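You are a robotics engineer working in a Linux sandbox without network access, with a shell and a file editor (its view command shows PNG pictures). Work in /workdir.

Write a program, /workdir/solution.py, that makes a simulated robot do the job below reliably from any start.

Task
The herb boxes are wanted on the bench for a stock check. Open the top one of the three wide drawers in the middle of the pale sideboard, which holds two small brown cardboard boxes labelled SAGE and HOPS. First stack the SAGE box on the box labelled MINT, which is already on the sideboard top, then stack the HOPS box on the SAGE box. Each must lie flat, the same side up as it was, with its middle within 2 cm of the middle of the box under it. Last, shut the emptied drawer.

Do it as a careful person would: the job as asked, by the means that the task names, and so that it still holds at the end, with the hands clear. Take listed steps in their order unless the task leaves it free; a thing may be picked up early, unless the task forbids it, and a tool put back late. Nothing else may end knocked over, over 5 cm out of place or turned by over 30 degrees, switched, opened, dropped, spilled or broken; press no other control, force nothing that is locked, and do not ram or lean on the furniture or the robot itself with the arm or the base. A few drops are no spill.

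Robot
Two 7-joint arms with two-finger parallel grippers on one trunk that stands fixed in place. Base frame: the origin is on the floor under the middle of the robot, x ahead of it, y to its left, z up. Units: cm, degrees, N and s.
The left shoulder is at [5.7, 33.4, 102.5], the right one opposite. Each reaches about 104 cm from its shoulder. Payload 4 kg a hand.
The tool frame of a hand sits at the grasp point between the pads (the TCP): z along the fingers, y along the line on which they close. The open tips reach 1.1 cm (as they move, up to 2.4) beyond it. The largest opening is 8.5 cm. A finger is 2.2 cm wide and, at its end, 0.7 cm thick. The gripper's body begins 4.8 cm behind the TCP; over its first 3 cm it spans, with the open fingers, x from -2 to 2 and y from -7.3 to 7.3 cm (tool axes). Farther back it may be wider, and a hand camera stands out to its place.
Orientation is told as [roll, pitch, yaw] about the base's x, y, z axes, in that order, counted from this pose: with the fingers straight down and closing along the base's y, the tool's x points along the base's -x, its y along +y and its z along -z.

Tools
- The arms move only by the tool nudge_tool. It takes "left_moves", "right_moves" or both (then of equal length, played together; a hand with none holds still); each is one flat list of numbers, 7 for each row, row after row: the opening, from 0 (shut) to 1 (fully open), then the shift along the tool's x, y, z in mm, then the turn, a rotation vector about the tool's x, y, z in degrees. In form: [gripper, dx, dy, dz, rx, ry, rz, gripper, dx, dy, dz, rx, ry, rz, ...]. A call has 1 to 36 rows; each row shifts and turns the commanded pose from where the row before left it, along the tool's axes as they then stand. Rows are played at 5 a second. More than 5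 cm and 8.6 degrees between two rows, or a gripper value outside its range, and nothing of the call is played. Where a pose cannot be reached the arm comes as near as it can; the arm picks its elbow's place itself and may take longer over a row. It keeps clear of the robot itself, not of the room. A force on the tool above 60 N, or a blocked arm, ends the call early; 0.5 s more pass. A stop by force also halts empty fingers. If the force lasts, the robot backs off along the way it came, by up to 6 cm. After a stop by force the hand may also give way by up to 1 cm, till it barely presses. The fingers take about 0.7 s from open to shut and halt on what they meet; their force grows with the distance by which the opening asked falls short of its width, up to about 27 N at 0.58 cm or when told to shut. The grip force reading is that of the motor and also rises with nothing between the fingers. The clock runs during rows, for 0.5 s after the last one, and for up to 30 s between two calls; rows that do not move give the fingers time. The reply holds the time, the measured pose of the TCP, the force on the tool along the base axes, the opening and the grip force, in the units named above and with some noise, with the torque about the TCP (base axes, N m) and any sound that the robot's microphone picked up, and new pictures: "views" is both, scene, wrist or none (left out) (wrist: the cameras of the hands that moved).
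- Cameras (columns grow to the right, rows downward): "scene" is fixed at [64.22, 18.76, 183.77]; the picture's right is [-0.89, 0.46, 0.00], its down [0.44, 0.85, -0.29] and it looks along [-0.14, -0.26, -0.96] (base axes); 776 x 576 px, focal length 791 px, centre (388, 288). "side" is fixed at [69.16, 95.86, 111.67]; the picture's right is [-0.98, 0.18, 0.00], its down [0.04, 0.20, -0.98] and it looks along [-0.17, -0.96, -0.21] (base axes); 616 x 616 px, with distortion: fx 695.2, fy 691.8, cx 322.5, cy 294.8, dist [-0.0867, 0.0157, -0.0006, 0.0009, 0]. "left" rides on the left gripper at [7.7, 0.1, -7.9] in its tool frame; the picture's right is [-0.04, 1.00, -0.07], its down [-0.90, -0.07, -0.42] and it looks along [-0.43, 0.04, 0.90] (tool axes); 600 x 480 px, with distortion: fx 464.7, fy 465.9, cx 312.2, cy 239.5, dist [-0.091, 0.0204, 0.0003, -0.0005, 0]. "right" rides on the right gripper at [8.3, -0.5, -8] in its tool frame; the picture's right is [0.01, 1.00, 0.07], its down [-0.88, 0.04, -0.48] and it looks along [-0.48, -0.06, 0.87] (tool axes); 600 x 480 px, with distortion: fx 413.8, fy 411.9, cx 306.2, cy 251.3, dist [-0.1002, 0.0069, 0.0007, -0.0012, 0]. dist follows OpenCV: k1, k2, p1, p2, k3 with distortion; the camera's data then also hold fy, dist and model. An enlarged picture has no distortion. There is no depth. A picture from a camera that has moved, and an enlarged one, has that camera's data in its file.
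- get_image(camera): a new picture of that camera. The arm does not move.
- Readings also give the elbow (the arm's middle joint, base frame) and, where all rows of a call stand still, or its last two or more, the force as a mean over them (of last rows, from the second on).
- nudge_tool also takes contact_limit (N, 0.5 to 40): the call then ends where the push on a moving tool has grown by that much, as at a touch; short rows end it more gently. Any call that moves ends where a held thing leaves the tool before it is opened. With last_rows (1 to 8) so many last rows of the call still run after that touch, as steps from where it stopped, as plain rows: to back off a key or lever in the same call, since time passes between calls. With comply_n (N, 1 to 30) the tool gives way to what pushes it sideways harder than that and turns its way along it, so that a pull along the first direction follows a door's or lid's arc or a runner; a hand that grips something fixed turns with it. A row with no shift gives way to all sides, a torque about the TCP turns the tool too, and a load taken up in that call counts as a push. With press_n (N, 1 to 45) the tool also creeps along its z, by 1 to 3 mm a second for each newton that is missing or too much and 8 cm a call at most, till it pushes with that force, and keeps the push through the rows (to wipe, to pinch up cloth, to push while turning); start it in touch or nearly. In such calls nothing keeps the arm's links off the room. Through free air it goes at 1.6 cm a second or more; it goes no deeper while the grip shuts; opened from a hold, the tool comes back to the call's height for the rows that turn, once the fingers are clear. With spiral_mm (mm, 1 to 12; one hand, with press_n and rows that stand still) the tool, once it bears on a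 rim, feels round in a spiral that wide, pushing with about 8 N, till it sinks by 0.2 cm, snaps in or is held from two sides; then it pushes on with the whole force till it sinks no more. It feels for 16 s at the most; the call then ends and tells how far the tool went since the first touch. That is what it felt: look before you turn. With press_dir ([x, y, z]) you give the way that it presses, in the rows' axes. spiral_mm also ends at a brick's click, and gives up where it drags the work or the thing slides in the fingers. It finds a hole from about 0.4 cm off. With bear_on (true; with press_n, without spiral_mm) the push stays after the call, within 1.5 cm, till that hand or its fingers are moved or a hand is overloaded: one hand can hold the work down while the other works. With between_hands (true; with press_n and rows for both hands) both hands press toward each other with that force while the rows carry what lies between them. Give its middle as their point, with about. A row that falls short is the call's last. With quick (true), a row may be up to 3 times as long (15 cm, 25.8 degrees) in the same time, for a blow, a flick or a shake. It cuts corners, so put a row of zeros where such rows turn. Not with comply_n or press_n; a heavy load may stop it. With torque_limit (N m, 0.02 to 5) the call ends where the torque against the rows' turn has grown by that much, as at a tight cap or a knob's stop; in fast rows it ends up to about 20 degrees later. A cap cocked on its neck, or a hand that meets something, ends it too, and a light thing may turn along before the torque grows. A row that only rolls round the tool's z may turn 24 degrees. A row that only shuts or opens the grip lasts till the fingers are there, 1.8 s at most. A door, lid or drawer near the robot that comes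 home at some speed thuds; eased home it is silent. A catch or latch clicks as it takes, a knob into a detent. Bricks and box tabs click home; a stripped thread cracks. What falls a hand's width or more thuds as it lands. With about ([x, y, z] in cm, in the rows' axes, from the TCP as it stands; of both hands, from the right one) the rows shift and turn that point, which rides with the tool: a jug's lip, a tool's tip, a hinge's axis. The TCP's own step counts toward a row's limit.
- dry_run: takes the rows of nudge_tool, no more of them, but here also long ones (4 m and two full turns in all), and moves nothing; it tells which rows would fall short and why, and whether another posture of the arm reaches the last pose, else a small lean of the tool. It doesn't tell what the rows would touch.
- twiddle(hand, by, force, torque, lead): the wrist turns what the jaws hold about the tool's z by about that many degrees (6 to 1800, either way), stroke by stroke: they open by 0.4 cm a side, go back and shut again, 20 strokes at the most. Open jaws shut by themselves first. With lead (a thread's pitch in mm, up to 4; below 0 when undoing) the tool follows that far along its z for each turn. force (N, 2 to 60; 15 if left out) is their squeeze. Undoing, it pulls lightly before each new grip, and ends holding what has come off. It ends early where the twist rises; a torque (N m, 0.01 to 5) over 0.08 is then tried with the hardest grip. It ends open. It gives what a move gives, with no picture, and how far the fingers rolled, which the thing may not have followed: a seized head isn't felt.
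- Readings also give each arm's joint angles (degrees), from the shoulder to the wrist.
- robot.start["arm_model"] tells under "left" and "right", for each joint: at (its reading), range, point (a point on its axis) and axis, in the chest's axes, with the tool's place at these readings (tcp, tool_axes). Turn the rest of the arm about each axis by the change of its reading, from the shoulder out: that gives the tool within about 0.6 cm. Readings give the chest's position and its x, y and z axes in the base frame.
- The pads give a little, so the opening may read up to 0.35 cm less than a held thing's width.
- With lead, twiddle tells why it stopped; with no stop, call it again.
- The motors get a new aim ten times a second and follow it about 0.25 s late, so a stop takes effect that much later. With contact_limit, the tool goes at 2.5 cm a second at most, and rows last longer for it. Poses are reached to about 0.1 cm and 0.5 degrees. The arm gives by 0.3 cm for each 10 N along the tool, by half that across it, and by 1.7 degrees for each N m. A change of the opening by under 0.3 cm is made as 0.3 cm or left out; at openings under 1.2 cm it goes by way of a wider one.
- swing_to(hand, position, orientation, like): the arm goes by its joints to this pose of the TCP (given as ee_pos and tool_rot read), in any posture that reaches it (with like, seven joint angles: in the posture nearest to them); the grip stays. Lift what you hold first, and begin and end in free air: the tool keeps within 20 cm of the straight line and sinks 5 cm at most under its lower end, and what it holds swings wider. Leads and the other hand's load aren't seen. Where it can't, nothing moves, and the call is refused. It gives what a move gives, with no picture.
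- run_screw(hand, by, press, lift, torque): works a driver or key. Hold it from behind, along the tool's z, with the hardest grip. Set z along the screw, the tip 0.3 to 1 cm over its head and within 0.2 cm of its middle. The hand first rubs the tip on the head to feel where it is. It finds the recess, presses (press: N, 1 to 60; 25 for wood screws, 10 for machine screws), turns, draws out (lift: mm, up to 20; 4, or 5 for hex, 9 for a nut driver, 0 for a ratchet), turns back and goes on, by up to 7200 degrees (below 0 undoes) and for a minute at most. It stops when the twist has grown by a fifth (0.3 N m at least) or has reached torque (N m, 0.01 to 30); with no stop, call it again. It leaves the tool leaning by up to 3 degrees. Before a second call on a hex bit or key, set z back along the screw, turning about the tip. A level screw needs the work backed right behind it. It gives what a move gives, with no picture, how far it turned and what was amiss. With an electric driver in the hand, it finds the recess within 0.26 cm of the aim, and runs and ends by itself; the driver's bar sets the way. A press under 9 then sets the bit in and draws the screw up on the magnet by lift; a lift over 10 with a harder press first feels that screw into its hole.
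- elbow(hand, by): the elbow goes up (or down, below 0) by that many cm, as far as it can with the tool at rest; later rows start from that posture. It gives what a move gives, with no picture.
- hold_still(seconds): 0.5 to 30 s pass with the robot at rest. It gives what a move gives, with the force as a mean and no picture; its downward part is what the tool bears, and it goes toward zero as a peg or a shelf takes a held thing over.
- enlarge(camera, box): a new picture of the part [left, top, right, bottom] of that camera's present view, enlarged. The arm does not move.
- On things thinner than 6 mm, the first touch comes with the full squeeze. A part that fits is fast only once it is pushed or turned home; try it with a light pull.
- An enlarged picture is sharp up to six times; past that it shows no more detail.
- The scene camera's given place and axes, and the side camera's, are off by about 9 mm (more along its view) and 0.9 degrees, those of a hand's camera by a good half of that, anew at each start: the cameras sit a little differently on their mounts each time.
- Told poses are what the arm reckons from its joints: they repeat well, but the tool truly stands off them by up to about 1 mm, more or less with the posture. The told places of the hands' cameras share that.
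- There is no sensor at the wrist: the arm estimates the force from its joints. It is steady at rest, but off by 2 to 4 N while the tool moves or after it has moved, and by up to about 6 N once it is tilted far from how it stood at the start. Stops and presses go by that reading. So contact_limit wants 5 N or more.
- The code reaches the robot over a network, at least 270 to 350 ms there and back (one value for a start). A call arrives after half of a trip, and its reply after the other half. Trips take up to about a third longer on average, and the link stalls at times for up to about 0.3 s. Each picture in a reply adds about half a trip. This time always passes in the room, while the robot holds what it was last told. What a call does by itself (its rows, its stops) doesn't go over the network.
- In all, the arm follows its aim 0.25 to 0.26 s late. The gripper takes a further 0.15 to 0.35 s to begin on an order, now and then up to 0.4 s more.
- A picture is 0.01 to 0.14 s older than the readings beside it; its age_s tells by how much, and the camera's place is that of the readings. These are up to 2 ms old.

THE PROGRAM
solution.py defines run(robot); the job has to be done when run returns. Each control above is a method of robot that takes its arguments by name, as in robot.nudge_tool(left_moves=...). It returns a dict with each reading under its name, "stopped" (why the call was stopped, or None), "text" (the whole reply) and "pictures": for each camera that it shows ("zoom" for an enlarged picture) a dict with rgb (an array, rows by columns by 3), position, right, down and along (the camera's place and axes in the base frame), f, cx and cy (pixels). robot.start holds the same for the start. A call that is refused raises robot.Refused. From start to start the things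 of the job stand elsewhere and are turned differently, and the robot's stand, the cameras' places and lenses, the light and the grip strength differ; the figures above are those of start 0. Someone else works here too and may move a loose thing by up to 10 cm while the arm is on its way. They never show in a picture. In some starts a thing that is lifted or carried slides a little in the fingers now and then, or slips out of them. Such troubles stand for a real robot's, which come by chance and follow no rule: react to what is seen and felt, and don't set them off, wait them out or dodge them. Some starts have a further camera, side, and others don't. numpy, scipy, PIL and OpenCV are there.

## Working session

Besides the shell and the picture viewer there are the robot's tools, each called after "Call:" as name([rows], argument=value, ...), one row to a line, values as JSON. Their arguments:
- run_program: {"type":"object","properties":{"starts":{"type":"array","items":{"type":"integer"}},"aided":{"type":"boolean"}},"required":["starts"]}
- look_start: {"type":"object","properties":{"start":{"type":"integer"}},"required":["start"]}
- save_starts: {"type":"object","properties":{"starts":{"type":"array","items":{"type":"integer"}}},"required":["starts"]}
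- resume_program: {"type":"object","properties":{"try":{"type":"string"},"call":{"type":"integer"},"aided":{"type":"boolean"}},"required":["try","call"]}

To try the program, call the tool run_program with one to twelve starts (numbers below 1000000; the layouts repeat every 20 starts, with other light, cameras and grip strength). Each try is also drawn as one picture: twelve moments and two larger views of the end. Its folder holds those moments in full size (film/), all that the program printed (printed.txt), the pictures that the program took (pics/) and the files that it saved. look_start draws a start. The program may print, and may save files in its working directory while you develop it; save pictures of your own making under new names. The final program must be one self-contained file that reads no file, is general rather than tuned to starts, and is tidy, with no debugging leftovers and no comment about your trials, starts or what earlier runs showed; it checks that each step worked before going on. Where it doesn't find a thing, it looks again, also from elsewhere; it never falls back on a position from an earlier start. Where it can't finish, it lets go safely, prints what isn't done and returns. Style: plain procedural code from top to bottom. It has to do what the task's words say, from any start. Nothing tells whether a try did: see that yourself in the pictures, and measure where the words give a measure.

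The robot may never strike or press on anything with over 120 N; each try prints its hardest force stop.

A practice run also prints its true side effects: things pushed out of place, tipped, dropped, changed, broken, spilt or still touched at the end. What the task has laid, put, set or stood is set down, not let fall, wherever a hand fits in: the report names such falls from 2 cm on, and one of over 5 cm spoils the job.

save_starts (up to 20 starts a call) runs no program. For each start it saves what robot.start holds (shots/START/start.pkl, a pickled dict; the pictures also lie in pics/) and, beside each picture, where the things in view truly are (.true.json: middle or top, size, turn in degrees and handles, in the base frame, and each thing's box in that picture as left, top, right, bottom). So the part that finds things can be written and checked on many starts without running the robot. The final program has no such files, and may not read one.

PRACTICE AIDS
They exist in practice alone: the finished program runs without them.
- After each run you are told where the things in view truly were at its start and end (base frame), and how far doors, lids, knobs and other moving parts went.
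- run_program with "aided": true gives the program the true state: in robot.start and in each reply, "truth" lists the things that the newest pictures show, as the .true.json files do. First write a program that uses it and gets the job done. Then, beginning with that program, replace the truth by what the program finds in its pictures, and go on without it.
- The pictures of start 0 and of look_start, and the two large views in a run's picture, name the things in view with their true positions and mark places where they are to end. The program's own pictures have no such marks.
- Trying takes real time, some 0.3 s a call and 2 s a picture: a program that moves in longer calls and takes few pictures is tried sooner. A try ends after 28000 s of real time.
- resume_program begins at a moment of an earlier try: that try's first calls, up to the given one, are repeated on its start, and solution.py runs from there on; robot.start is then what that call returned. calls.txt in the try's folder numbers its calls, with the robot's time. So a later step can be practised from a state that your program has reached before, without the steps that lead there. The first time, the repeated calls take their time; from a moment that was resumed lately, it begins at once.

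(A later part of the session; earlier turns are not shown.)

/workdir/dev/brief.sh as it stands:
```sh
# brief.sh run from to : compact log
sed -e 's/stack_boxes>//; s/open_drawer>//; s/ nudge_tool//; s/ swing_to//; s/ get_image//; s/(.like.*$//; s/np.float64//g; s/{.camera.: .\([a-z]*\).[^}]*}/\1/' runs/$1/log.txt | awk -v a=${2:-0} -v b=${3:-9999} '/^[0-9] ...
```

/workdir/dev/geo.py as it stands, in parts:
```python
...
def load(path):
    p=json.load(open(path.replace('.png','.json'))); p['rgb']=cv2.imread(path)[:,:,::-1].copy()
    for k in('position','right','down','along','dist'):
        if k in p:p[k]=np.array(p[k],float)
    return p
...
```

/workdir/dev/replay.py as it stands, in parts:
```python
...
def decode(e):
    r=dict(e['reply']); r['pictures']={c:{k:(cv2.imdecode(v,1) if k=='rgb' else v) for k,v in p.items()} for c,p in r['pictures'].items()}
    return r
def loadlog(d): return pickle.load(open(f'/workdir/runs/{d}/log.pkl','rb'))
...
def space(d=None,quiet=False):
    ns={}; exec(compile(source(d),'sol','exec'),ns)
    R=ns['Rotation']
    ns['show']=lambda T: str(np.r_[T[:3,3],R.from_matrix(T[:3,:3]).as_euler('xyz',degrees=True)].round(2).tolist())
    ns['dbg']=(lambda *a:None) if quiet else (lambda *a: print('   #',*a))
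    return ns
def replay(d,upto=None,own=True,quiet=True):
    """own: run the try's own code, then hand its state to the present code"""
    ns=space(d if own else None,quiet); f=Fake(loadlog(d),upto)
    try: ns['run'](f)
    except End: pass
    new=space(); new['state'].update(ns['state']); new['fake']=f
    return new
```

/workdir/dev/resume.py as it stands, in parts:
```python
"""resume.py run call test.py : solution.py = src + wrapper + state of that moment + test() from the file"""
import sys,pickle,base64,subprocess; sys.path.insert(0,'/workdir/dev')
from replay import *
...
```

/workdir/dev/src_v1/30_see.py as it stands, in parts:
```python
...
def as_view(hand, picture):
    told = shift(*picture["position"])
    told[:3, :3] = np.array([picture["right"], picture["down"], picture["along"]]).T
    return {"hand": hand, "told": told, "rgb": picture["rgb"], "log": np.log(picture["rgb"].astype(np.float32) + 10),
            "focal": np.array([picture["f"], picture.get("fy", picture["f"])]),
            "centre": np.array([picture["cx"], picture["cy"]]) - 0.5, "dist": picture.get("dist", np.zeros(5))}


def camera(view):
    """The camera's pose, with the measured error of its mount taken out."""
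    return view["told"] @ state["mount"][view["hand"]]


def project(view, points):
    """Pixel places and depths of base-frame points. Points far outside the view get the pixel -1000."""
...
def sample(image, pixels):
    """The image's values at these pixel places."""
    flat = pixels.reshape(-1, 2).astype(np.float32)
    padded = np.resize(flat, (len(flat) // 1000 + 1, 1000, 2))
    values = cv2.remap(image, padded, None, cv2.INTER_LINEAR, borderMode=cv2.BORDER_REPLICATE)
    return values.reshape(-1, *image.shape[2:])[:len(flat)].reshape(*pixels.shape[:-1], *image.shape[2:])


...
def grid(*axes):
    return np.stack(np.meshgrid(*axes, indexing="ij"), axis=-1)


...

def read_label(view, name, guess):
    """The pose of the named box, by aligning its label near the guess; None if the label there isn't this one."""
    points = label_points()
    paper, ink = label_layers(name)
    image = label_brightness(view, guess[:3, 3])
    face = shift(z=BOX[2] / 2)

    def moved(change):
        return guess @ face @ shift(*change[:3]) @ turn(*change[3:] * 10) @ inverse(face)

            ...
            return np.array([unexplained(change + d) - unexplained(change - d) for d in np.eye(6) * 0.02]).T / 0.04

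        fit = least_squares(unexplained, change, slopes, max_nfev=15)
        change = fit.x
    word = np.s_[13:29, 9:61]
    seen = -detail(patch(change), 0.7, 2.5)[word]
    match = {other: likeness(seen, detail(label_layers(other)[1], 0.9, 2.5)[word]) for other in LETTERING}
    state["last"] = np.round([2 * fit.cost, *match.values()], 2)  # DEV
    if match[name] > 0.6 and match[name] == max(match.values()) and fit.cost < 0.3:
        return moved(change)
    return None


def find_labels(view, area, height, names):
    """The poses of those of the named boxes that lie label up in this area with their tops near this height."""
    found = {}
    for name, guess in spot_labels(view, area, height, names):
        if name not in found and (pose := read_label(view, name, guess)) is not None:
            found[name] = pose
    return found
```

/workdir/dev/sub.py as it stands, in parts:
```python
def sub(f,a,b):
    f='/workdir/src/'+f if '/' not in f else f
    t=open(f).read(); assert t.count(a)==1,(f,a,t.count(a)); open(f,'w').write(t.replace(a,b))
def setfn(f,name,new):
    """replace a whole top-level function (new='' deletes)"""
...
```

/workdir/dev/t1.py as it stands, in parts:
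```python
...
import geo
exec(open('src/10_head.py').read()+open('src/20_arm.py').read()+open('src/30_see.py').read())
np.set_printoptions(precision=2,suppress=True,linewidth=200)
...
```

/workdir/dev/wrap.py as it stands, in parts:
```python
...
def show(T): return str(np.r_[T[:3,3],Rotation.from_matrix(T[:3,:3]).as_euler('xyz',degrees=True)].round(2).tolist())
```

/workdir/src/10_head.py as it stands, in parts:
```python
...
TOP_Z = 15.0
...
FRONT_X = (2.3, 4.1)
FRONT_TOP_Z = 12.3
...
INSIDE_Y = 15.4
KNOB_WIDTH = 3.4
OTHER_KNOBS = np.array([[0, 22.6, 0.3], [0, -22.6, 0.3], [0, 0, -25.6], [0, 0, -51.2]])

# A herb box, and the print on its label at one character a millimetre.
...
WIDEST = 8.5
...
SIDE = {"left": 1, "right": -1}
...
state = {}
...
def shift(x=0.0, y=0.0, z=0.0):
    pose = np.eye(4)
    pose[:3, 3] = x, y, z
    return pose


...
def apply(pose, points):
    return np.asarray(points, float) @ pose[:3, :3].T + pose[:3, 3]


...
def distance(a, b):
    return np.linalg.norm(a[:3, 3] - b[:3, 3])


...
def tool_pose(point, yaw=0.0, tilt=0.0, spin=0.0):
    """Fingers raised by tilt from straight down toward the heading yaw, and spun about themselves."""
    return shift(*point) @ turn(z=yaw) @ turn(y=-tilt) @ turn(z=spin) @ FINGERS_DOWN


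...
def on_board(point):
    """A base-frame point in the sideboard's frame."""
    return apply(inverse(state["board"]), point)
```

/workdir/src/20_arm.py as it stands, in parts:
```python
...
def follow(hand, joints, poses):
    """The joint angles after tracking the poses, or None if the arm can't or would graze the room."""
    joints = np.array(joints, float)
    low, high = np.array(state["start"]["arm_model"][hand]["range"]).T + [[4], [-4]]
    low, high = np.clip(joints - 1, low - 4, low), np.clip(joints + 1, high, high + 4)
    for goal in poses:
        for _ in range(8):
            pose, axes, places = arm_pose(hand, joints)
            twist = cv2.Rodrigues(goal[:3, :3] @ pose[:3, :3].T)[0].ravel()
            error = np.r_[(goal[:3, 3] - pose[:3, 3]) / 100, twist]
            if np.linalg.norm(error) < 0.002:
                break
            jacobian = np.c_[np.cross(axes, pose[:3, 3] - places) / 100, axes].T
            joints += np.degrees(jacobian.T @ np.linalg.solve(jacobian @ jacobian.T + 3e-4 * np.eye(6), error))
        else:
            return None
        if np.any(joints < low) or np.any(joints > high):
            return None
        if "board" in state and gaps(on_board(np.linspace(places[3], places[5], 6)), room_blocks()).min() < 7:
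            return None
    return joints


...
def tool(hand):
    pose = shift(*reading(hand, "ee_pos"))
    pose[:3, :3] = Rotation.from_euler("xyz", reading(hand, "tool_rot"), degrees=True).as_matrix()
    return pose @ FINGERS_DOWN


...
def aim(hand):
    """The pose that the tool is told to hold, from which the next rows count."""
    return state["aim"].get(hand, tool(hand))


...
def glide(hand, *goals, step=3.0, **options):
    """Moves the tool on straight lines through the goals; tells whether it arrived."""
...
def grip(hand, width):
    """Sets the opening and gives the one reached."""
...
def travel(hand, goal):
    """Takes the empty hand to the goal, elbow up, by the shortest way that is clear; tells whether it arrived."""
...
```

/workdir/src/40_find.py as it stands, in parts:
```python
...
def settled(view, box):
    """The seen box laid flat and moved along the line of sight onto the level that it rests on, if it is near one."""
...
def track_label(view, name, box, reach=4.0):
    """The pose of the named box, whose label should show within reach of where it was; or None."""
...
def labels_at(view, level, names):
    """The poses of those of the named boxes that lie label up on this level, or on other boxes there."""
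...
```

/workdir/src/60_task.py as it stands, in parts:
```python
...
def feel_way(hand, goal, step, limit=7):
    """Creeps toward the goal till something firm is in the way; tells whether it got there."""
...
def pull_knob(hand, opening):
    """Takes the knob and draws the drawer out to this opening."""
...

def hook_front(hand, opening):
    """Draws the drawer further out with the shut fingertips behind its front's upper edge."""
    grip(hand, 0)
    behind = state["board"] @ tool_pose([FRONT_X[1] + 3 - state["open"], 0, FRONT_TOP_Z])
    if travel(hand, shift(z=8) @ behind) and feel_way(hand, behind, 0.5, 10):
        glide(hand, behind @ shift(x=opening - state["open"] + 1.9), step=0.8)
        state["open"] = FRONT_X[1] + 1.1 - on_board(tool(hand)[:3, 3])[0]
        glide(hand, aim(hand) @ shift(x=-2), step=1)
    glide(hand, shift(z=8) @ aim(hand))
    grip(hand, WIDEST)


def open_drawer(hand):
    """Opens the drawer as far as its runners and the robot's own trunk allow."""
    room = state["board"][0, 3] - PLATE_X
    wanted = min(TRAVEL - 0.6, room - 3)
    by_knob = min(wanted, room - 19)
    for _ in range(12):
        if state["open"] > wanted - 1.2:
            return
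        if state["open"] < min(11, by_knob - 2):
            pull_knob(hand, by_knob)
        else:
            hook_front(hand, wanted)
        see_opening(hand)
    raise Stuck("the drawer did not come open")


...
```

```bash
cd /workdir && bash dev/brief.sh 011_start28 0 999 | grep -E "# |look" | cut -c1-200 | sed -n '1,14p;38,62p'; ls runs/011_start28/pics | tr '\n' ' '
```

```text
 # board [54.96, -12.16, 71.65, 0.0, 0.0, -2.55] 4.163977876628978
2 calibrate>overviews>look_closely enlarge right [4.26, ([63.3, -15.1, 87.7], -177.0, 0), ([74.0, -18.3, 63.3], -22.0, 0)]
4 calibrate>look_closely enlarge left [4.26, ([63.3, -15.1, 87.7], -177.0, 0), ([74.0, -18.3, 63.3], -22.0, 0)]
6 calibrate>look_closely enlarge left [4.26, ([63.3, -15.1, 87.7], -177.0, 0), ([74.0, -18.3, 63.3], -22.0, 0)]
8 calibrate>look_closely enlarge left [4.26, ([63.3, -15.1, 87.7], -177.0, 0), ([74.0, -18.3, 63.3], -22.0, 0)]
10 calibrate>look_closely enlarge left [4.26, ([63.3, -15.1, 87.7], -177.0, 0), ([74.0, -18.3, 63.3], -22.0, 0)]
12 calibrate>look_closely enlarge right [4.26, ([63.3, -15.1, 87.7], -177.0, 0), ([74.0, -18.3, 63.3], -22.0, 0)]
 # track MINT left [62.94, -14.89, 88.51, 0.71, -0.55, -177.31] [ 0.02 0.21 -0.09 0.99]
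 # track MINT left [62.85, -15.11, 88.46, 0.47, -0.25, -177.14] [ 0.02 0.2 -0.08 0.98]
 # track MINT left [62.79, -14.99, 88.42, 0.7, 0.09, -177.2] [ 0.02 0.21 -0.09 0.99]
 # track MINT left [63.17, -14.91, 88.44, 0.47, 0.36, -176.89] [ 0.02 0.21 -0.08 0.98]
 # track MINT right [63.83, -15.05, 87.2, 0.22, -0.52, -177.68] [ 0.02 0.2 -0.09 0.99]
 # mounts [-0. -0.1 -0.12 0.71 -0.1 -0.02 0.21 -0.17 -0.02 -0.48 0.12 -0.27 -0.15] res [0.54 0.24 0.5 0.7 0.42]
 # mint [63.24, -15.07, 87.9, 0.0, 0.0, -177.34]
84 take_stock>overviews>look left [32.59, ([63.2, -15.2, 91.7], -178.0, 0), ([63.1, -15.1, 87.7], -177.0, 0), ([63.3, -15.1, 95.7], 1.0, 0)]
85 take_stock>overviews>look_closely enlarge right [32.59, ([63.2, -15.2, 91.7], -178.0, 0), ([63.1, -15.1, 87.7], -177.0, 0), ([63.3, -15.1, 95.7], 1.0, 0)]
 # stock {'HOPS': '[64.2, -13.84, 94.71, -0.0, 0.0, -0.33]', 'SAGE': '[63.31, -15.04, 91.92, 0.0, 0.0, -178.65]', 'MINT': '[63.27, -15.06, 87.92, 0.0, 0.0, -177.55]'}
 # plan HOPS ((3.31), (5.5), (8.1), '[64.75, -13.85, 96.53, 180.0, 30.0, 179.67]', 'held', '[1.39, 0.0, 1.31, 180.0, -30.0, 180.0]', 'goal', '[63.31, -15.04, 95.92, -0.0, 0.0, 1.35]')
89 move_box>take_hold>look left [32.59, ([63.2, -15.2, 91.7], -178.0, 0), ([63.1, -15.1, 87.7], -177.0, 0), ([63.3, -15.1, 95.7], 1.0, 0)]
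 # track HOPS left None [ 0.74 0.23 0.14 -0.09]
 # track outline [71.7, -8.66, 94.66, 2.37, 16.59, 5.13] 0.6
93 take_stock>overviews>look left [32.59, ([63.2, -15.2, 91.7], -178.0, 0), ([63.1, -15.1, 87.7], -177.0, 0), ([63.3, -15.1, 95.7], 1.0, 0)]
94 take_stock>overviews>look_closely enlarge right [32.59, ([63.2, -15.2, 91.7], -178.0, 0), ([63.1, -15.1, 87.7], -177.0, 0), ([63.3, -15.1, 95.7], 1.0, 0)]
 # stock {'HOPS': '[64.22, -13.84, 94.71, 0.0, 0.0, -0.32]', 'SAGE': '[63.31, -15.04, 91.92, 0.0, 0.0, -178.65]', 'MINT': '[63.27, -15.06, 87.92, 0.0, 0.0, -177.55]'}
 # plan HOPS ((3.31), (5.5), (8.1), '[64.77, -13.85, 96.54, 180.0, -30.0, -0.32]', 'held', '[-1.39, 0.0, 1.31, 180.0, -30.0, -0.0]', 'goal', '[63.31, -15.04, 95.92, -0.0, 0.0, 1.35]')
98 move_box>take_hold>look left [32.59, ([63.2, -15.2, 91.7], -178.0, 0), ([63.1, -15.1, 87.7], -177.0, 0), ([63.3, -15.1, 95.7], 1.0, 0)]
 # track HOPS left [63.37, -15.1, 95.77, 0.09, -0.93, 1.3] [ 0.02 0.2 0.99 -0.1 ]
102 take_stock>overviews>look left [32.59, ([63.2, -15.2, 91.7], -178.0, 0), ([63.1, -15.1, 87.7], -177.0, 0), ([63.3, -15.1, 95.7], 1.0, 0)]
103 take_stock>overviews>look_closely enlarge right [32.59, ([63.2, -15.2, 91.7], -178.0, 0), ([63.1, -15.1, 87.7], -177.0, 0), ([63.3, -15.1, 95.7], 1.0, 0)]
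 # stock {'HOPS': '[63.5, -14.86, 95.92, -0.0, 0.0, -0.27]', 'SAGE': '[63.31, -15.04, 91.92, 0.0, 0.0, -178.65]', 'MINT': '[63.27, -15.06, 87.92, 0.0, 0.0, -177.55]'}
105 shut_drawer>see_opening>find_knob>look left [32.59, ([63.2, -15.2, 91.7], -178.0, 0), ([63.1, -15.1, 87.7], -177.0, 0), ([63.3, -15.1, 95.7], 1.0, 0)]
 # knob 32.45385213595588 [32.42] [0.32 0.07] 0.6099139546115415
115 shut_drawer>see_opening>find_knob>look left [-0.0, ([63.2, -15.2, 91.7], -178.0, 0), ([63.1, -15.1, 87.7], -177.0, 0), ([63.3, -15.1, 95.7], 1.0, 0)]
 # knob 0.0 [0.08] [0.06 0.01] 0.9315750476837158
116 still_there>look_closely enlarge right [-0.0, ([63.2, -15.2, 91.7], -178.0, 0), ([63.1, -15.1, 87.7], -177.0, 0), ([63.3, -15.1, 95.7], 1.0, 0)]
 # track HOPS right [63.52, -14.8, 95.52, 0.06, 0.19, 1.03] [ 0.02 0.18 0.99 -0.11]
000_left.json 000_left.png 000_right.json 000_right.png 000_scene.json 000_scene.png 003_zoom.json 003_zoom.png 005_zoom.json 005_zoom.png 008_zoom.json 008_zoom.png 011_zoom.json 011_zoom.png 014_zoom.json 014_zoom.png 017_zoom.json 017_zoom.png 019_left.json 019_left.png 022_left.json 022_left.png 034_left.json 034_left.png 046_left.json 046_left.png 049_left.json 049_left.png 050_zoom.json 050_zoom.png 055_left.json 055_left.png 069_zoom.json 069_zoom.png 079_left.json 079_left.png 080_zoom.json 080_zoom.png 085_left.json 085_left.png 099_zoom.json 099_zoom.png 109_left.json 109_left.png 110_zoom.json 110_zoom.png 115_left.json 115_left.png 119_left.json 119_left.png 120_zoom.json 120_zoom.png 126_left.json 126_left.png 131_left.json 131_left.png 132_zoom.json 132_zoom.png 134_left.json 134_left.png 146_left.json 146_left.png 147_zoom.json 147_zoom.png 
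```

```bash
cd /workdir && cat dev/mont.py dev/sub.py; python3 - <<'E'
import cv2,numpy as np
d='/workdir/runs/011_start28/pics/'
ims=[cv2.imread(d+n) for n in ('115_left.png','126_left.png','110_zoom.png')]
ims=[cv2.resize(i,(int(i.shape[1]*400/i.shape[0]),400)) for i in ims]
cv2.imwrite('/tmp/m.png',np.hstack(ims))
E
```

```text
import sys
from PIL import Image, ImageDraw
def mont(files,out,cols=3,w=600,h=480):
    rows=(len(files)+cols-1)//cols
    M=Image.new('RGB',(w*cols,h*rows))
    for k,f in enumerate(files):
        im=Image.open(f).convert('RGB') if isinstance(f,str) else Image.fromarray(f)
        im.thumbnail((w,h))
        if isinstance(f,str): ImageDraw.Draw(im).text((3,3),'/'.join(f.split('/')[-3:]),fill=(0,255,0))
        M.paste(im,((k%cols)*w,(k//cols)*h))
    M.save(out)
if __name__=='__main__':
    c,w=int(sys.argv[2]),int(sys.argv[3])
    mont(sys.argv[4:],sys.argv[1],c,w,w*4//5)
def sub(f,a,b):
    f='/workdir/src/'+f if '/' not in f else f
    t=open(f).read(); assert t.count(a)==1,(f,a,t.count(a)); open(f,'w').write(t.replace(a,b))
def setfn(f,name,new):
    """replace a whole top-level function (new='' deletes)"""
    import re
    f='/workdir/src/'+f; t=open(f).read()
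    m=re.search(r'^def '+name+r'\(.*?(?=^\S|\Z)',t[:],re.S|re.M)
    i=t.index('def '+name+'('); j=re.search(r'\n\n\n(?=\S)|\n*\Z',t[i:]); k=i+j.start()
    t=t[:i]+new.strip('\n')+t[k:] if new else t[:i]+t[i+j.end():]
    open(f,'w').write(t)
```

View /tmp/m.png

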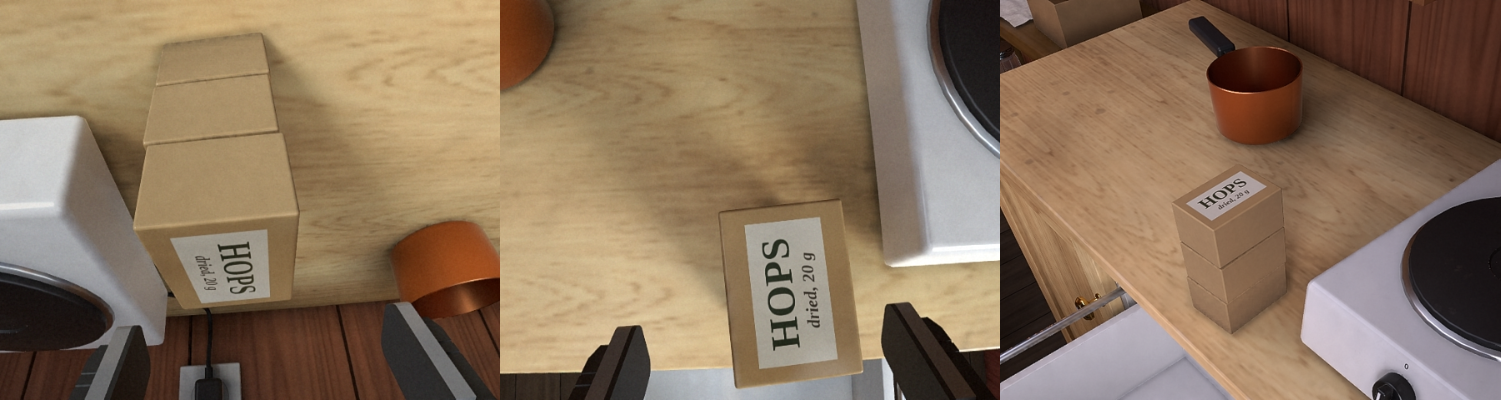

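```bash
cd /workdir && cp -r src dev/src_v2 && cat > /tmp/s1.py <<'E'
import sys,pickle; sys.path.insert(0,'/workdir/dev')
from replay import *
import os
os.makedirs('/workdir/dev/states',exist_ok=True)
for d in sys.argv[1:]:
    L=loadlog(d); n=[e['n'] for e in L if 'take_stock' in e['who'] and e['name']=='enlarge'][0]
    ns=replay(d,n)
    st=dict(ns['state']); st.pop('robot')
    st['start']={k:v for k,v in st['start'].items() if k not in('pictures','truth')}
    st['lens']={h:{k:(np.zeros(v[k].shape[:2]+(0,)) if k=='rgb' else v[k]) for k in v if k not in('log','spots','card')} for h,v in st['lens'].items()}
    st['reply']={k:v for k,v in st['reply'].items() if k!='pictures'}
    pickle.dump(st,open(f'/workdir/dev/states/{d}.pkl','wb')); print(d,st['hand'],ns['show'](st['board']),st['open'],ns['on_board'](st['boxes']['MINT'][:3,3]))
E
(python3 /tmp/s1.py 011_start28 011_start32 011_start17 011_start14 | grep -v END) & python3 /tmp/s1.py 011_start29 011_start13 011_start19 010_start18 | grep -v END; wait; grep -E "comply_n|pull_knob>grip" runs/007_start12/log.txt | sed 's/.*nudge_tool//' | cut -c1-250
```

```text
011_start29 left [55.29, -0.97, 71.91, 0.0, 0.0, -5.86] 33.40465251917271 [13.74  4.37 17.  ]
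011_start13 left [66.07, 0.83, 71.03, 0.0, 0.0, 3.58] 33.20366668182055 [ 9.3   3.47 17.  ]
011_start19 right [65.89, -8.01, 71.27, 0.0, 0.0, 2.12] 33.227326965715335 [12.64  4.04 17.  ]
010_start18 right [72.62, -0.17, 70.67, 0.0, 0.0, -0.08] 33.271370889117414 [22.32 -4.15 17.  ]
011_start28 left [55.07, -12.25, 70.92, 0.0, 0.0, -2.02] 32.45385213595588 [ 8.29 -2.51 17.  ]
011_start32 left [64.58, -0.03, 72.06, 0.0, 0.0, 1.02] 33.68026345162214 [13.14  0.83 17.  ]
011_start17 right [68.21, -11.69, 71.2, 0.0, 0.0, -6.76] 33.14702340310129 [ 8.41 -4.01 17.  ]
011_start14 right [67.7, -4.52, 71.7, 0.0, 0.0, -6.42] 33.67450256680868 [ 3.79  1.55 17.  ]
 left  t 82.4 [58.18, -0.02, 71.95] [0.4, -40.2, 0.7] F [-4.2, 0.3, 0.0] w 3.39 26.6 q [ 47  58   2 102 107  28  31]   
 left {'comply_n': 12} t 84.8 [50.49, -0.29, 71.72] [-0.2, -39.2, 0.5] F [-2.8, -2.0, -2.0] w 0.0 21.7 q [ 51  56  -3 112 111  35  20]  ('STOP', 'stopped in row 8 (left hand): the held thing left the tool; the commanded pose is now the ') {'stopped i
 left  t 87.1 [50.64, -0.21, 71.81] [-0.1, -39.4, 0.6] F [-1.8, -1.6, -3.0] w 8.51 0.0 q [ 51  56  -2 112 111  35  20]   
 left  t 107.7 [55.21, -0.06, 71.95] [-0.1, -40.2, 1.1] F [-1.6, 1.9, -0.5] w 3.39 25.7 q [ 49  57   0 106 110  31  25]   
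 left {'comply_n': 12} t 110.2 [47.07, -0.26, 71.67] [-0.3, -39.5, 0.8] F [-2.6, -2.3, -2.0] w 0.0 20.8 q [ 54  55  -4 115 111  38  16]  ('STOP', 'stopped in row 9 (left hand): the held thing left the tool; the commanded pose is now the ') {'stopped 
 left  t 112.5 [47.15, -0.17, 71.78] [-0.3, -39.5, 0.9] F [-1.6, -2.0, -1.1] w 8.51 0.0 q [ 54  55  -4 115 111  38  16]   
 left  t 132.7 [51.47, -0.13, 71.99] [0.0, -40.0, 0.9] F [-4.1, -1.2, -0.3] w 3.39 26.6 q [ 53  56   0 111 110  33  20]   
 left {'comply_n': 12} t 135.3 [43.09, -0.49, 71.77] [-0.2, -39.7, 0.6] F [-1.3, -2.9, -2.2] w 0.0 15.9 q [ 59  55  -4 119 109  40  11]  ('STOP', 'stopped in row 9 (left hand): the held thing left the tool; the commanded pose is now the ') {'stopped 
 left  t 137.5 [43.11, -0.45, 71.77] [-0.1, -39.7, 0.7] F [-1.3, -2.8, -2.2] w 8.51 0.0 q [ 59  55  -4 119 109  40  11]   
```

```bash
cd /workdir && cat > /tmp/k.py <<'E'
import sys,pickle; sys.path.insert(0,'/workdir/dev')
from replay import *
d='011_start32'
ns=space(); ns['state'].update(pickle.load(open(f'/workdir/dev/states/{d}.pkl','rb'))); globals().update(ns)
L={e['n']:e for e in loadlog(d)}
out=[]
for n,op in ((34,26.24),(43,33.68),(24,6.41)):
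    v=as_view('left',decode(L[n])['pictures']['left'])
    print(on_board(camera(v)[:3,3])+[op,0,0])
    P=grid(np.arange(5,-3,-0.02)-op,np.arange(4,-4,-0.02),[0.0])[:,:,0]
    im=sample(v['rgb'],project(v,apply(state['board'],P))[0]).copy()
    for x in range(-2,5): cv2.line(im,(0,int((5-x)*50)),(30,int((5-x)*50)),(0,255,0),1); cv2.putText(im,str(x),(32,int((5-x)*50)),0,0.4,(0,255,0))
    out.append(im)
cv2.imwrite('/tmp/m.png',np.hstack(out)[...,::-1])
E
python3 /tmp/k.py
```

```text
[-10.79  -2.75  25.28]
[-10.35  -2.68  25.41]
[-18.46   4.97   8.92]
```

View /tmp/m.png

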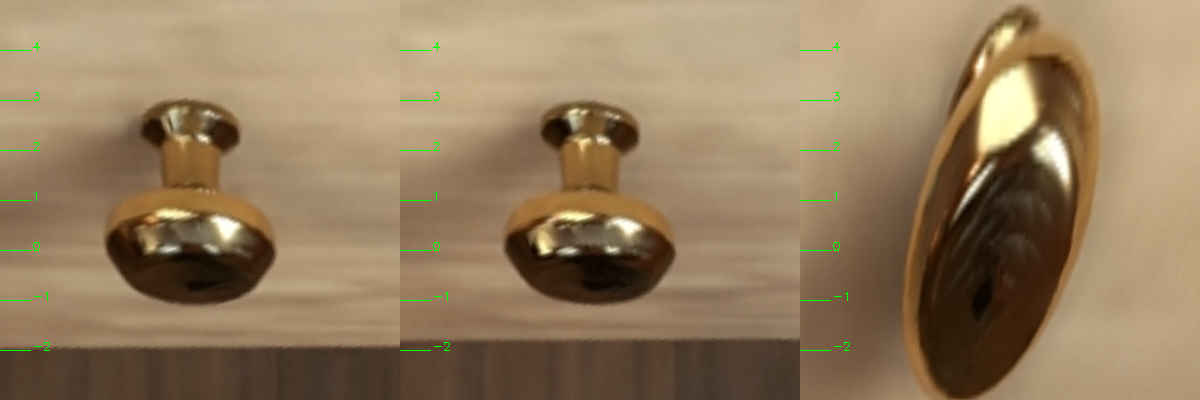

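```bash
cd /workdir && cat > /tmp/e.py <<'E'
import sys; sys.path.insert(0,'/workdir/dev')
from sub import *
setfn('60_task.py','hook_front','''
def hook_knob(hand, opening):
    """Draws a drawer that is too stiff for the grip, with one fingertip of the open hand behind the knob's head."""
    neck = state["board"] @ tool_pose([KNOB_NECK[0] - state["open"], 0, KNOB_NECK[1]], 0, 30, 90 * SIDE[hand])
    behind = neck @ shift(y=SIDE[hand] * WIDEST / 2, z=-1.1)
    outward = -state["board"][:3, 0]
    grip(hand, WIDEST)
    if not travel(hand, behind @ shift(z=-12)):
        return
    glide(hand, behind @ shift(z=-3), step=2)
    feel_way(hand, behind @ shift(z=0.3), 0.2)
    if distance(tool(hand), behind) < 0.8:
        glide(hand, shift(*outward * (opening - state["open"])) @ aim(hand), step=0.6)
        state["open"] = opening
    glide(hand, aim(hand) @ shift(z=-8), step=1.5)


def hook_front(hand, opening):
    """Draws the drawer further out with the shut fingertips behind its front's upper edge."""
    grip(hand, 0)
    behind = state["board"] @ tool_pose([FRONT_X[1] + 3 - state["open"], 0, FRONT_TOP_Z])
    if travel(hand, shift(z=8) @ behind) and feel_way(hand, behind, 0.5, 10):
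        glide(hand, behind @ shift(x=opening - state["open"] + 1.9), step=0.8)
        state["open"] = FRONT_X[1] + 1.1 - on_board(tool(hand)[:3, 3])[0]
        glide(hand, aim(hand) @ shift(x=-2), step=1)
    glide(hand, shift(z=8) @ aim(hand))
    grip(hand, WIDEST)
''')
sub('60_task.py','''    for _ in range(12):
        if state["open"] > wanted - 1.2:
            return
        if state["open"] < min(11, by_knob - 2):
            pull_knob(hand, by_knob)
        else:
            hook_front(hand, wanted)
''','''    for attempt in range(12):
        if state["open"] > wanted - 1.2:
            return
        if state["open"] > min(11, by_knob - 2):
            hook_front(hand, wanted)
        elif attempt % 2:
            hook_knob(hand, min(14, by_knob))
        else:
            pull_knob(hand, by_knob)
''')
sub('10_head.py','KNOB_WIDTH = 3.4\n','KNOB_WIDTH = 3.4\nKNOB_NECK = (1.3, 0.55)  # x of its middle, z of its top\n')
sub('30_see.py','''        if name not in found and (pose := read_label(view, name, guess)) is not None:
            found[name] = pose
''','''        if name not in found and (pose := read_label(view, name, guess)) is not None:
            found[name] = pose
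''')
sub('30_see.py','''    if match[name] > 0.6 and match[name] == max(match.values()) and fit.cost < 0.3:
        return moved(change)
    return None
''','''    if match[name] < 0.6 or match[name] < max(match.values()) or fit.cost > 0.3:
        return None
    return read_label(view, name, moved(change), False) if again and abs(change[2]) > 0.7 else moved(change)
''')
sub('30_see.py','def read_label(view, name, guess):','def read_label(view, name, guess, again=True):')
E
python3 /tmp/e.py; cat > /tmp/k.py <<'E'
import sys,pickle; sys.path.insert(0,'/workdir/dev')
from replay import *
d='011_start28'
ns=space(); ns['state'].update(pickle.load(open(f'/workdir/dev/states/{d}.pkl','rb'))); globals().update(ns)
L={e['n']:e for e in loadlog(d)}
for n in 85,94,103:
    v=as_view('right',decode(L[n])['pictures']['zoom'])
    print({k:(show(b),show(settled(v,b))) for k,b in labels_at(v,TOP_Z,['HOPS']).items()},state['last'])
v=as_view('left',decode(L[89])['pictures']['left'])
for g in shift(64.2,-13.84,94.71),shift(64.2,-13.84,95.7),shift(63.3,-15.1,95.9):
    track_label(v,'HOPS',g)
E
python3 /tmp/k.py; bash dev/build.sh
```

```text
{'HOPS': ('[63.91, -14.26, 95.05, 0.51, -0.68, 0.25]', '[63.41, -14.98, 95.92, -0.0, 0.0, 0.25]')} [ 0.03  0.17  0.99 -0.12]
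{'HOPS': ('[63.76, -14.49, 95.25, 0.28, -0.35, 0.55]', '[63.37, -15.05, 95.92, 0.0, 0.0, 0.55]')} [ 0.02  0.17  0.99 -0.12]
{'HOPS': ('[63.93, -14.23, 95.04, 0.49, -0.75, 0.18]', '[63.42, -14.96, 95.92, 0.0, 0.0, 0.18]')} [ 0.03  0.18  0.99 -0.13]
   # track HOPS left None [ 0.74  0.23  0.14 -0.09]
   # track HOPS left [63.36, -15.08, 95.84, -0.28, 0.16, 1.04] [ 0.05  0.21  0.97 -0.07]
   # track HOPS left [63.36, -15.08, 95.83, -0.26, 0.16, 1.04] [ 0.05  0.21  0.97 -0.07]
1480 solution.py
```

Call:
run_program(starts=[12], aided=true)

```text
start 12: the program ran to its end; ended at 354 s after 124 calls; force stops 0; side effects: none; picture: runs/012_start12/film.png
truly, at the start (base frame, cm): top sideboard drawer middle [75.7, 0.2, 68.5], slid to 6.41 (shut 0.0, open 34.8); dried herb box middle [83.2, 8.1, 64.4], turned 152.0 degrees; dried herb box middle [77.9, 1.1, 88.8], turned -4.0 degrees; dried herb box middle [87.3, -7.9, 64.4], turned 135.0 degrees; left hot plate heat dial middle [72.8, -22.3, 91.1], turned to 210.0 degrees (shut 210.0, open 0.0)
truly, at the end (base frame, cm): top sideboard drawer middle [82.1, 0.3, 68.5], slid to -0.0 (shut 0.0, open 34.8); dried herb box middle [77.9, 1.1, 92.8], turned 42.0 degrees; dried herb box middle [77.9, 1.1, 88.8], turned -4.0 degrees; dried herb box middle [77.9, 1.1, 96.8], turned 177.0 degrees; left hot plate heat dial middle [72.8, -22.3, 91.1], turned to 210.0 degrees (shut 210.0, open 0.0); right hot plate heat dial middle [73.2, -45.3, 91.1], turned to 210.0 degrees (shut 210.0, open 0.0); hot plate middle [87.1, -33.6, 91.1], turned -89.0 degrees; corks drawer middle [100.2, 6.1, 111.8], slid to 0.0 (shut 0.0, open 12.5); hot plate cord middle [106.2, -8.4, 89.1]
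truly, parts that move: top sideboard drawer slides from 0 (shut) to 348 (open) mm: 64.1 at the start, -0 to 328.3 on the way, -0 at the end; left hot plate heat dial turns from 210 (shut) to 0 (open) degrees: 210 at the start, 210 to 210 on the way, 210 at the end; right hot plate heat dial turns from 210 (shut) to 0 (open) degrees: 210 at the start, 210 to 210 on the way, 210 at the end; corks drawer slides from 0 (shut) to 125 (open) mm: 0 at the start, 0 to 0 on the way, 0 at the end; vials drawer slides from 0 (shut) to 125 (open) mm: 0 at the start, 0 to 0 on the way, 0 at the end; caps drawer slides from 0 (shut) to 125 (open) mm: 0 at the start, 0 to 0 on the way, 0 at the end; droppers drawer slides from 0 (shut) to 125 (open) mm: 0 at the start, 0 to 0 on the way, 0 at the end; tins drawer slides from 0 (shut) to 125 (open) mm: 0 at the start, 0 to 0 on the way, 0 at the end
Done True
```

```bash
cd /workdir && bash dev/brief.sh 012_start12 0 999 175 | grep -E "hook_|pull_knob|# knob|shut_drawer>(glide|feel)|left the|# plan|see_opening>find"
```

```text
20 pull_knob>travel>swing left t 71.5 [50.43, -0.3, 81.11] [0.0, -40.1, 1.0] F [-2.0, 0.7, -1.7] w 8.51 0.1 q [ 54 43 0 113 92 32 40] 
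21 pull_knob>glide left t 73.3 [55.56, -0.12, 74.96] [0.0, -40.2, 1.1] F [-1.7, -0.9, 0.9] w 8.51 0.0 q [ 50 53 2 106 103 29 32] 
22 pull_knob>feel_way>glide left {'contact_limit': 10} t 75.7 [58.18, -0.12, 71.9] [0.1, -40.2, 1.1] F [-3.0, -2.0, -1.8] w 8.51 0.0 q [ 47 58 2 102 107 28 30] 
23 pull_knob>grip left t 78.3 [58.14, -0.03, 71.94] [0.2, -40.2, 0.9] F [-3.6, 0.9, -0.9] w 3.39 26.4 q [ 47 58 2 102 107 28 30] 
24 pull_knob>glide left {'comply_n': 12} t 80.9 [49.9, -0.54, 71.73] [-0.8, -39.6, 0.6] F [-1.8, -1.1, -1.9] w 0.51 1.6 q [ 52 56 -3 112 112 36 18] ('STOP', 'stopped in row 9 
25 pull_knob>grip left t 83.1 [49.95, -0.39, 71.75] [-0.8, -39.6, 0.6] F [-2.3, -1.6, -1.5] w 8.48 0.1 q [ 52 56 -3 113 112 36 18] 
26 pull_knob>glide left t 85.2 [47.4, -0.37, 82.79] [-0.9, -39.6, 0.6] F [-1.3, -2.4, -3.8] w 8.48 0.1 q [ 54 39 -4 116 91 34 40] 
29 see_opening>find_knob>look left [10.09, ([79.5, 8.0, 64.4], 152.0, 0), ([77.9, 1.1, 88.8], -4.0, 0), ([83.6, -7.9, 64.4], 135.0, 0)]
 # knob 14.845094482082668 [10.22] [0.1 0.03] 0.8912219667753436
30 hook_knob>travel>swing left t 99.8 [45.68, -0.36, 81.63] [-29.8, 0.2, 90.7] F [-1.1, -1.8, -2.1] w 8.48 0.1 q [ 54 38 1 112 65 26 -24] 
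31 hook_knob>glide left t 101.8 [50.13, -0.26, 73.78] [-30.1, 0.0, 90.8] F [-1.9, -1.3, -2.4] w 8.48 0.0 q [ 56 50 10 108 80 16 -38] 
32 hook_knob>feel_way>glide left {'contact_limit': 7} t 106.1 [51.79, -0.27, 71.11] [-30.2, 0.0, 90.8] F [-2.1, 0.9, 1.2] w 8.51 1.1 q [ 57 54 13 106 85 12 -44] 
33 hook_knob>glide left t 108.3 [49.74, 0.03, 71.69] [-31.1, 0.3, 91.4] F [22.3, -2.8, 5.1] w 8.56 1.0 q [ 60 53 15 110 93 13 -56] 
34 hook_knob>glide left t 110.4 [44.06, -0.26, 78.01] [-30.2, 0.0, 90.8] F [-1.2, -1.8, -1.1] w 8.48 0.1 q [ 61 42 8 115 75 21 -38] 
37 see_opening>find_knob>look left [11.72, ([77.9, 8.0, 64.4], 152.0, 0), ([77.9, 1.1, 88.8], -4.0, 0), ([81.9, -8.0, 64.4], 135.0, 0)]
 # knob 14 [11.91] [-0.01 -0. ] 0.8700322548866272
38 hook_front>grip left t 122.7 [48.86, -0.21, 91.89] [-2.3, -7.8, 16.2] F [-2.5, -3.5, -1.0] w 0.0 21.2 q [ 39 34 -3 85 8 56 118] 
39 hook_front>travel>swing left t 125.3 [60.06, -0.11, 92.17] [0.0, 0.1, 0.9] F [-0.4, -2.3, -1.4] w 0.0 20.9 q [ 30 51 -3 50 2 79 146] 
40 hook_front>feel_way>glide left {'contact_limit': 10} t 129.3 [60.0, -0.1, 84.13] [0.0, 0.1, 0.9] F [-1.1, -2.9, 0.9] w 0.0 21.6 q [ 30 55 -2 58 2 68 147] 
41 hook_front>glide left t 136.4 [37.19, -0.31, 84.26] [-0.3, -0.9, 1.5] F [23.0, -2.5, -0.8] w 0.0 17.1 q [ 46 33 -2 102 2 44 130] 
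42 hook_front>glide left t 137.6 [37.77, -0.4, 84.14] [0.0, 0.1, 1.0] F [0.4, -1.9, -1.0] w 0.0 20.7 q [ 44 34 -3 100 2 45 131] 
43 hook_front>glide left t 139.2 [37.85, -0.43, 92.23] [0.0, 0.0, 0.9] F [-0.8, -2.9, -2.1] w 0.0 21.0 q [ 43 28 -4 94 2 58 131] 
44 hook_front>grip left t 141.3 [37.84, -0.44, 92.19] [0.0, 0.0, 0.9] F [-0.9, -2.8, -2.0] w 8.48 0.0 q [ 43 28 -4 94 2 58 131] 
46 see_opening>find_knob>look left [32.83, ([56.8, 7.7, 64.4], 152.0, 0), ([77.9, 1.1, 88.8], -4.0, 0), ([60.8, -8.3, 64.4], 135.0, 0)]
 # knob 32.850057927372106 [32.97] [0.16 0.06] 0.8145182803773962
47 hook_front>grip left t 147.0 [29.98, -0.57, 91.85] [-1.9, -7.7, 15.9] F [0.3, -3.1, 0.9] w 0.0 21.9 q [ 60 20 0 108 9 48 99] 
48 hook_front>travel>swing left t 149.9 [38.97, -0.45, 92.12] [0.1, 0.3, 1.1] F [-2.5, -2.0, -1.6] w 0.0 21.6 q [ 46 29 1 92 -1 59 134] 
49 hook_front>feel_way>glide left {'contact_limit': 10} t 154.0 [38.98, -0.39, 84.12] [0.1, 0.2, 1.1] F [-1.6, -0.2, -1.5] w 0.0 21.6 q [ 45 35 0 98 0 46 134] 
50 hook_front>glide left t 155.6 [37.18, -0.49, 84.18] [-0.5, -1.0, 1.3] F [19.5, -5.2, -2.5] w 0.0 16.8 q [ 48 33 1 102 0 43 132] 
51 hook_front>glide left t 157.0 [37.8, -0.42, 84.18] [0.0, -0.1, 0.7] F [-2.1, -2.5, -2.2] w 0.0 22.0 q [ 47 34 0 100 0 45 133] 
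52 hook_front>glide left t 158.5 [37.83, -0.4, 92.21] [-0.1, -0.1, 0.7] F [-1.2, -0.9, -3.6] w 0.0 21.5 q [ 47 27 1 95 -1 58 134] 
53 hook_front>grip left t 160.8 [37.84, -0.45, 92.19] [0.0, -0.1, 0.7] F [-1.4, -1.5, -3.6] w 8.51 0.1 q [ 47 28 1 94 -1 58 134] 
55 see_opening>find_knob>look left [32.83, ([56.8, 7.7, 64.4], 152.0, 0), ([77.9, 1.1, 88.8], -4.0, 0), ([60.8, -8.3, 64.4], 135.0, 0)]
 # knob 32.8628233801678 [32.98] [0.07 0.03] 0.8025905967280687
56 hook_front>grip left t 166.7 [29.99, -0.57, 91.83] [-1.9, -7.8, 15.9] F [-2.4, -0.6, -0.8] w 0.0 19.5 q [ 59 20 0 108 10 48 98] 
57 hook_front>travel>swing left t 169.6 [38.97, -0.38, 92.13] [-0.1, -0.1, 1.0] F [-2.9, -2.4, -1.0] w 0.0 18.9 q [ 46 28 2 93 -1 58 135] 
58 hook_front>feel_way>glide left {'contact_limit': 10} t 173.7 [38.97, -0.42, 84.16] [-0.1, -0.1, 1.0] F [-0.5, -2.7, -0.2] w 0.0 19.6 q [ 46 35 0 99 0 46 134] 
59 hook_front>glide left t 175.3 [37.2, -0.47, 84.24] [-0.6, -1.1, 1.5] F [22.5, -5.3, -1.9] w 0.0 17.1 q [ 47 33 0 102 0 43 131] 
60 hook_front>glide left t 176.6 [37.84, -0.39, 84.14] [-0.2, -0.2, 1.0] F [0.6, -2.8, -0.5] w 0.0 19.3 q [ 47 34 1 100 -1 45 134] 
61 hook_front>glide left t 178.2 [37.86, -0.41, 92.21] [-0.1, -0.1, 1.0] F [-0.1, -3.3, -2.0] w 0.0 19.5 q [ 46 28 0 94 0 58 133] 
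62 hook_front>grip left t 180.4 [37.85, -0.41, 92.17] [0.0, -0.1, 1.0] F [0.0, -3.4, -1.8] w 8.51 0.0 q [ 46 28 0 94 0 58 133] 
64 see_opening>find_knob>look left [32.83, ([56.8, 7.7, 64.4], 152.0, 0), ([77.9, 1.1, 88.8], -4.0, 0), ([60.8, -8.3, 64.4], 135.0, 0)]
 # knob 32.84251833894797 [33.03] [0.06 0.02] 0.8189597816840389
 # plan SAGE ((7.21), (7.5), 8.5, '[56.67, 7.52, 65.34, 180.0, -30.0, 61.78]', 'held', '[-0.35, -0.0, 0.81, -150.0, 0.0, -90.0]', 'goal', '[77.89, 1.04, 92.86, 0.0, 0.0, 41.36
 # plan HOPS ((3.13), (5.5), (8.1), '[60.54, -7.96, 65.77, 180.0, -30.0, -44.34]', 'held', '[-0.35, 0.0, 1.31, 180.0, 30.0, 180.0]', 'goal', '[77.81, 0.99, 96.86, 0.0, 0.0, 17
113 shut_drawer>see_opening>find_knob>look left [32.83, ([77.9, 1.1, 92.8], 42.0, 0), ([77.9, 1.1, 88.8], -4.0, 0), ([77.9, 1.1, 96.8], 177.0, 0)]
 # knob 33.026575849431 [32.98] [0.07 0.03] 0.8148585583606451
116 shut_drawer>glide left t 333.9 [29.86, -0.54, 83.29] [0.0, -7.8, 0.8] F [-0.7, -1.9, -0.2] w 0.0 22.0 q [ 62 29 3 115 10 33 112] 
117 shut_drawer>glide left t 340.4 [61.77, -0.19, 81.92] [0.5, -39.3, 0.6] F [-24.8, 1.8, 6.1] w 0.0 17.2 q [ 62 50 30 97 31 10 104] 
118 shut_drawer>glide left {'contact_limit': 12} t 344.0 [64.77, -0.19, 81.89] [0.4, -39.0, 0.6] F [-33.1, 4.0, 7.3] w 0.0 16.7 q [ 57 51 27 92 27 12 110] {'heard': 'click'}
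119 shut_drawer>glide left t 345.5 [62.32, -0.04, 81.84] [-0.1, -39.9, 1.0] F [0.4, -1.9, -0.7] w 0.0 21.4 q [ 62 51 32 98 27 9 106] 
123 shut_drawer>see_opening>find_knob>look left [-0.0, ([77.9, 1.1, 92.8], 42.0, 0), ([77.9, 1.1, 88.8], -4.0, 0), ([77.9, 1.1, 96.8], 177.0, 0)]
 # knob 0.07147148419115013 [0.14] [0.09 0.03] 0.8754271319083892
```

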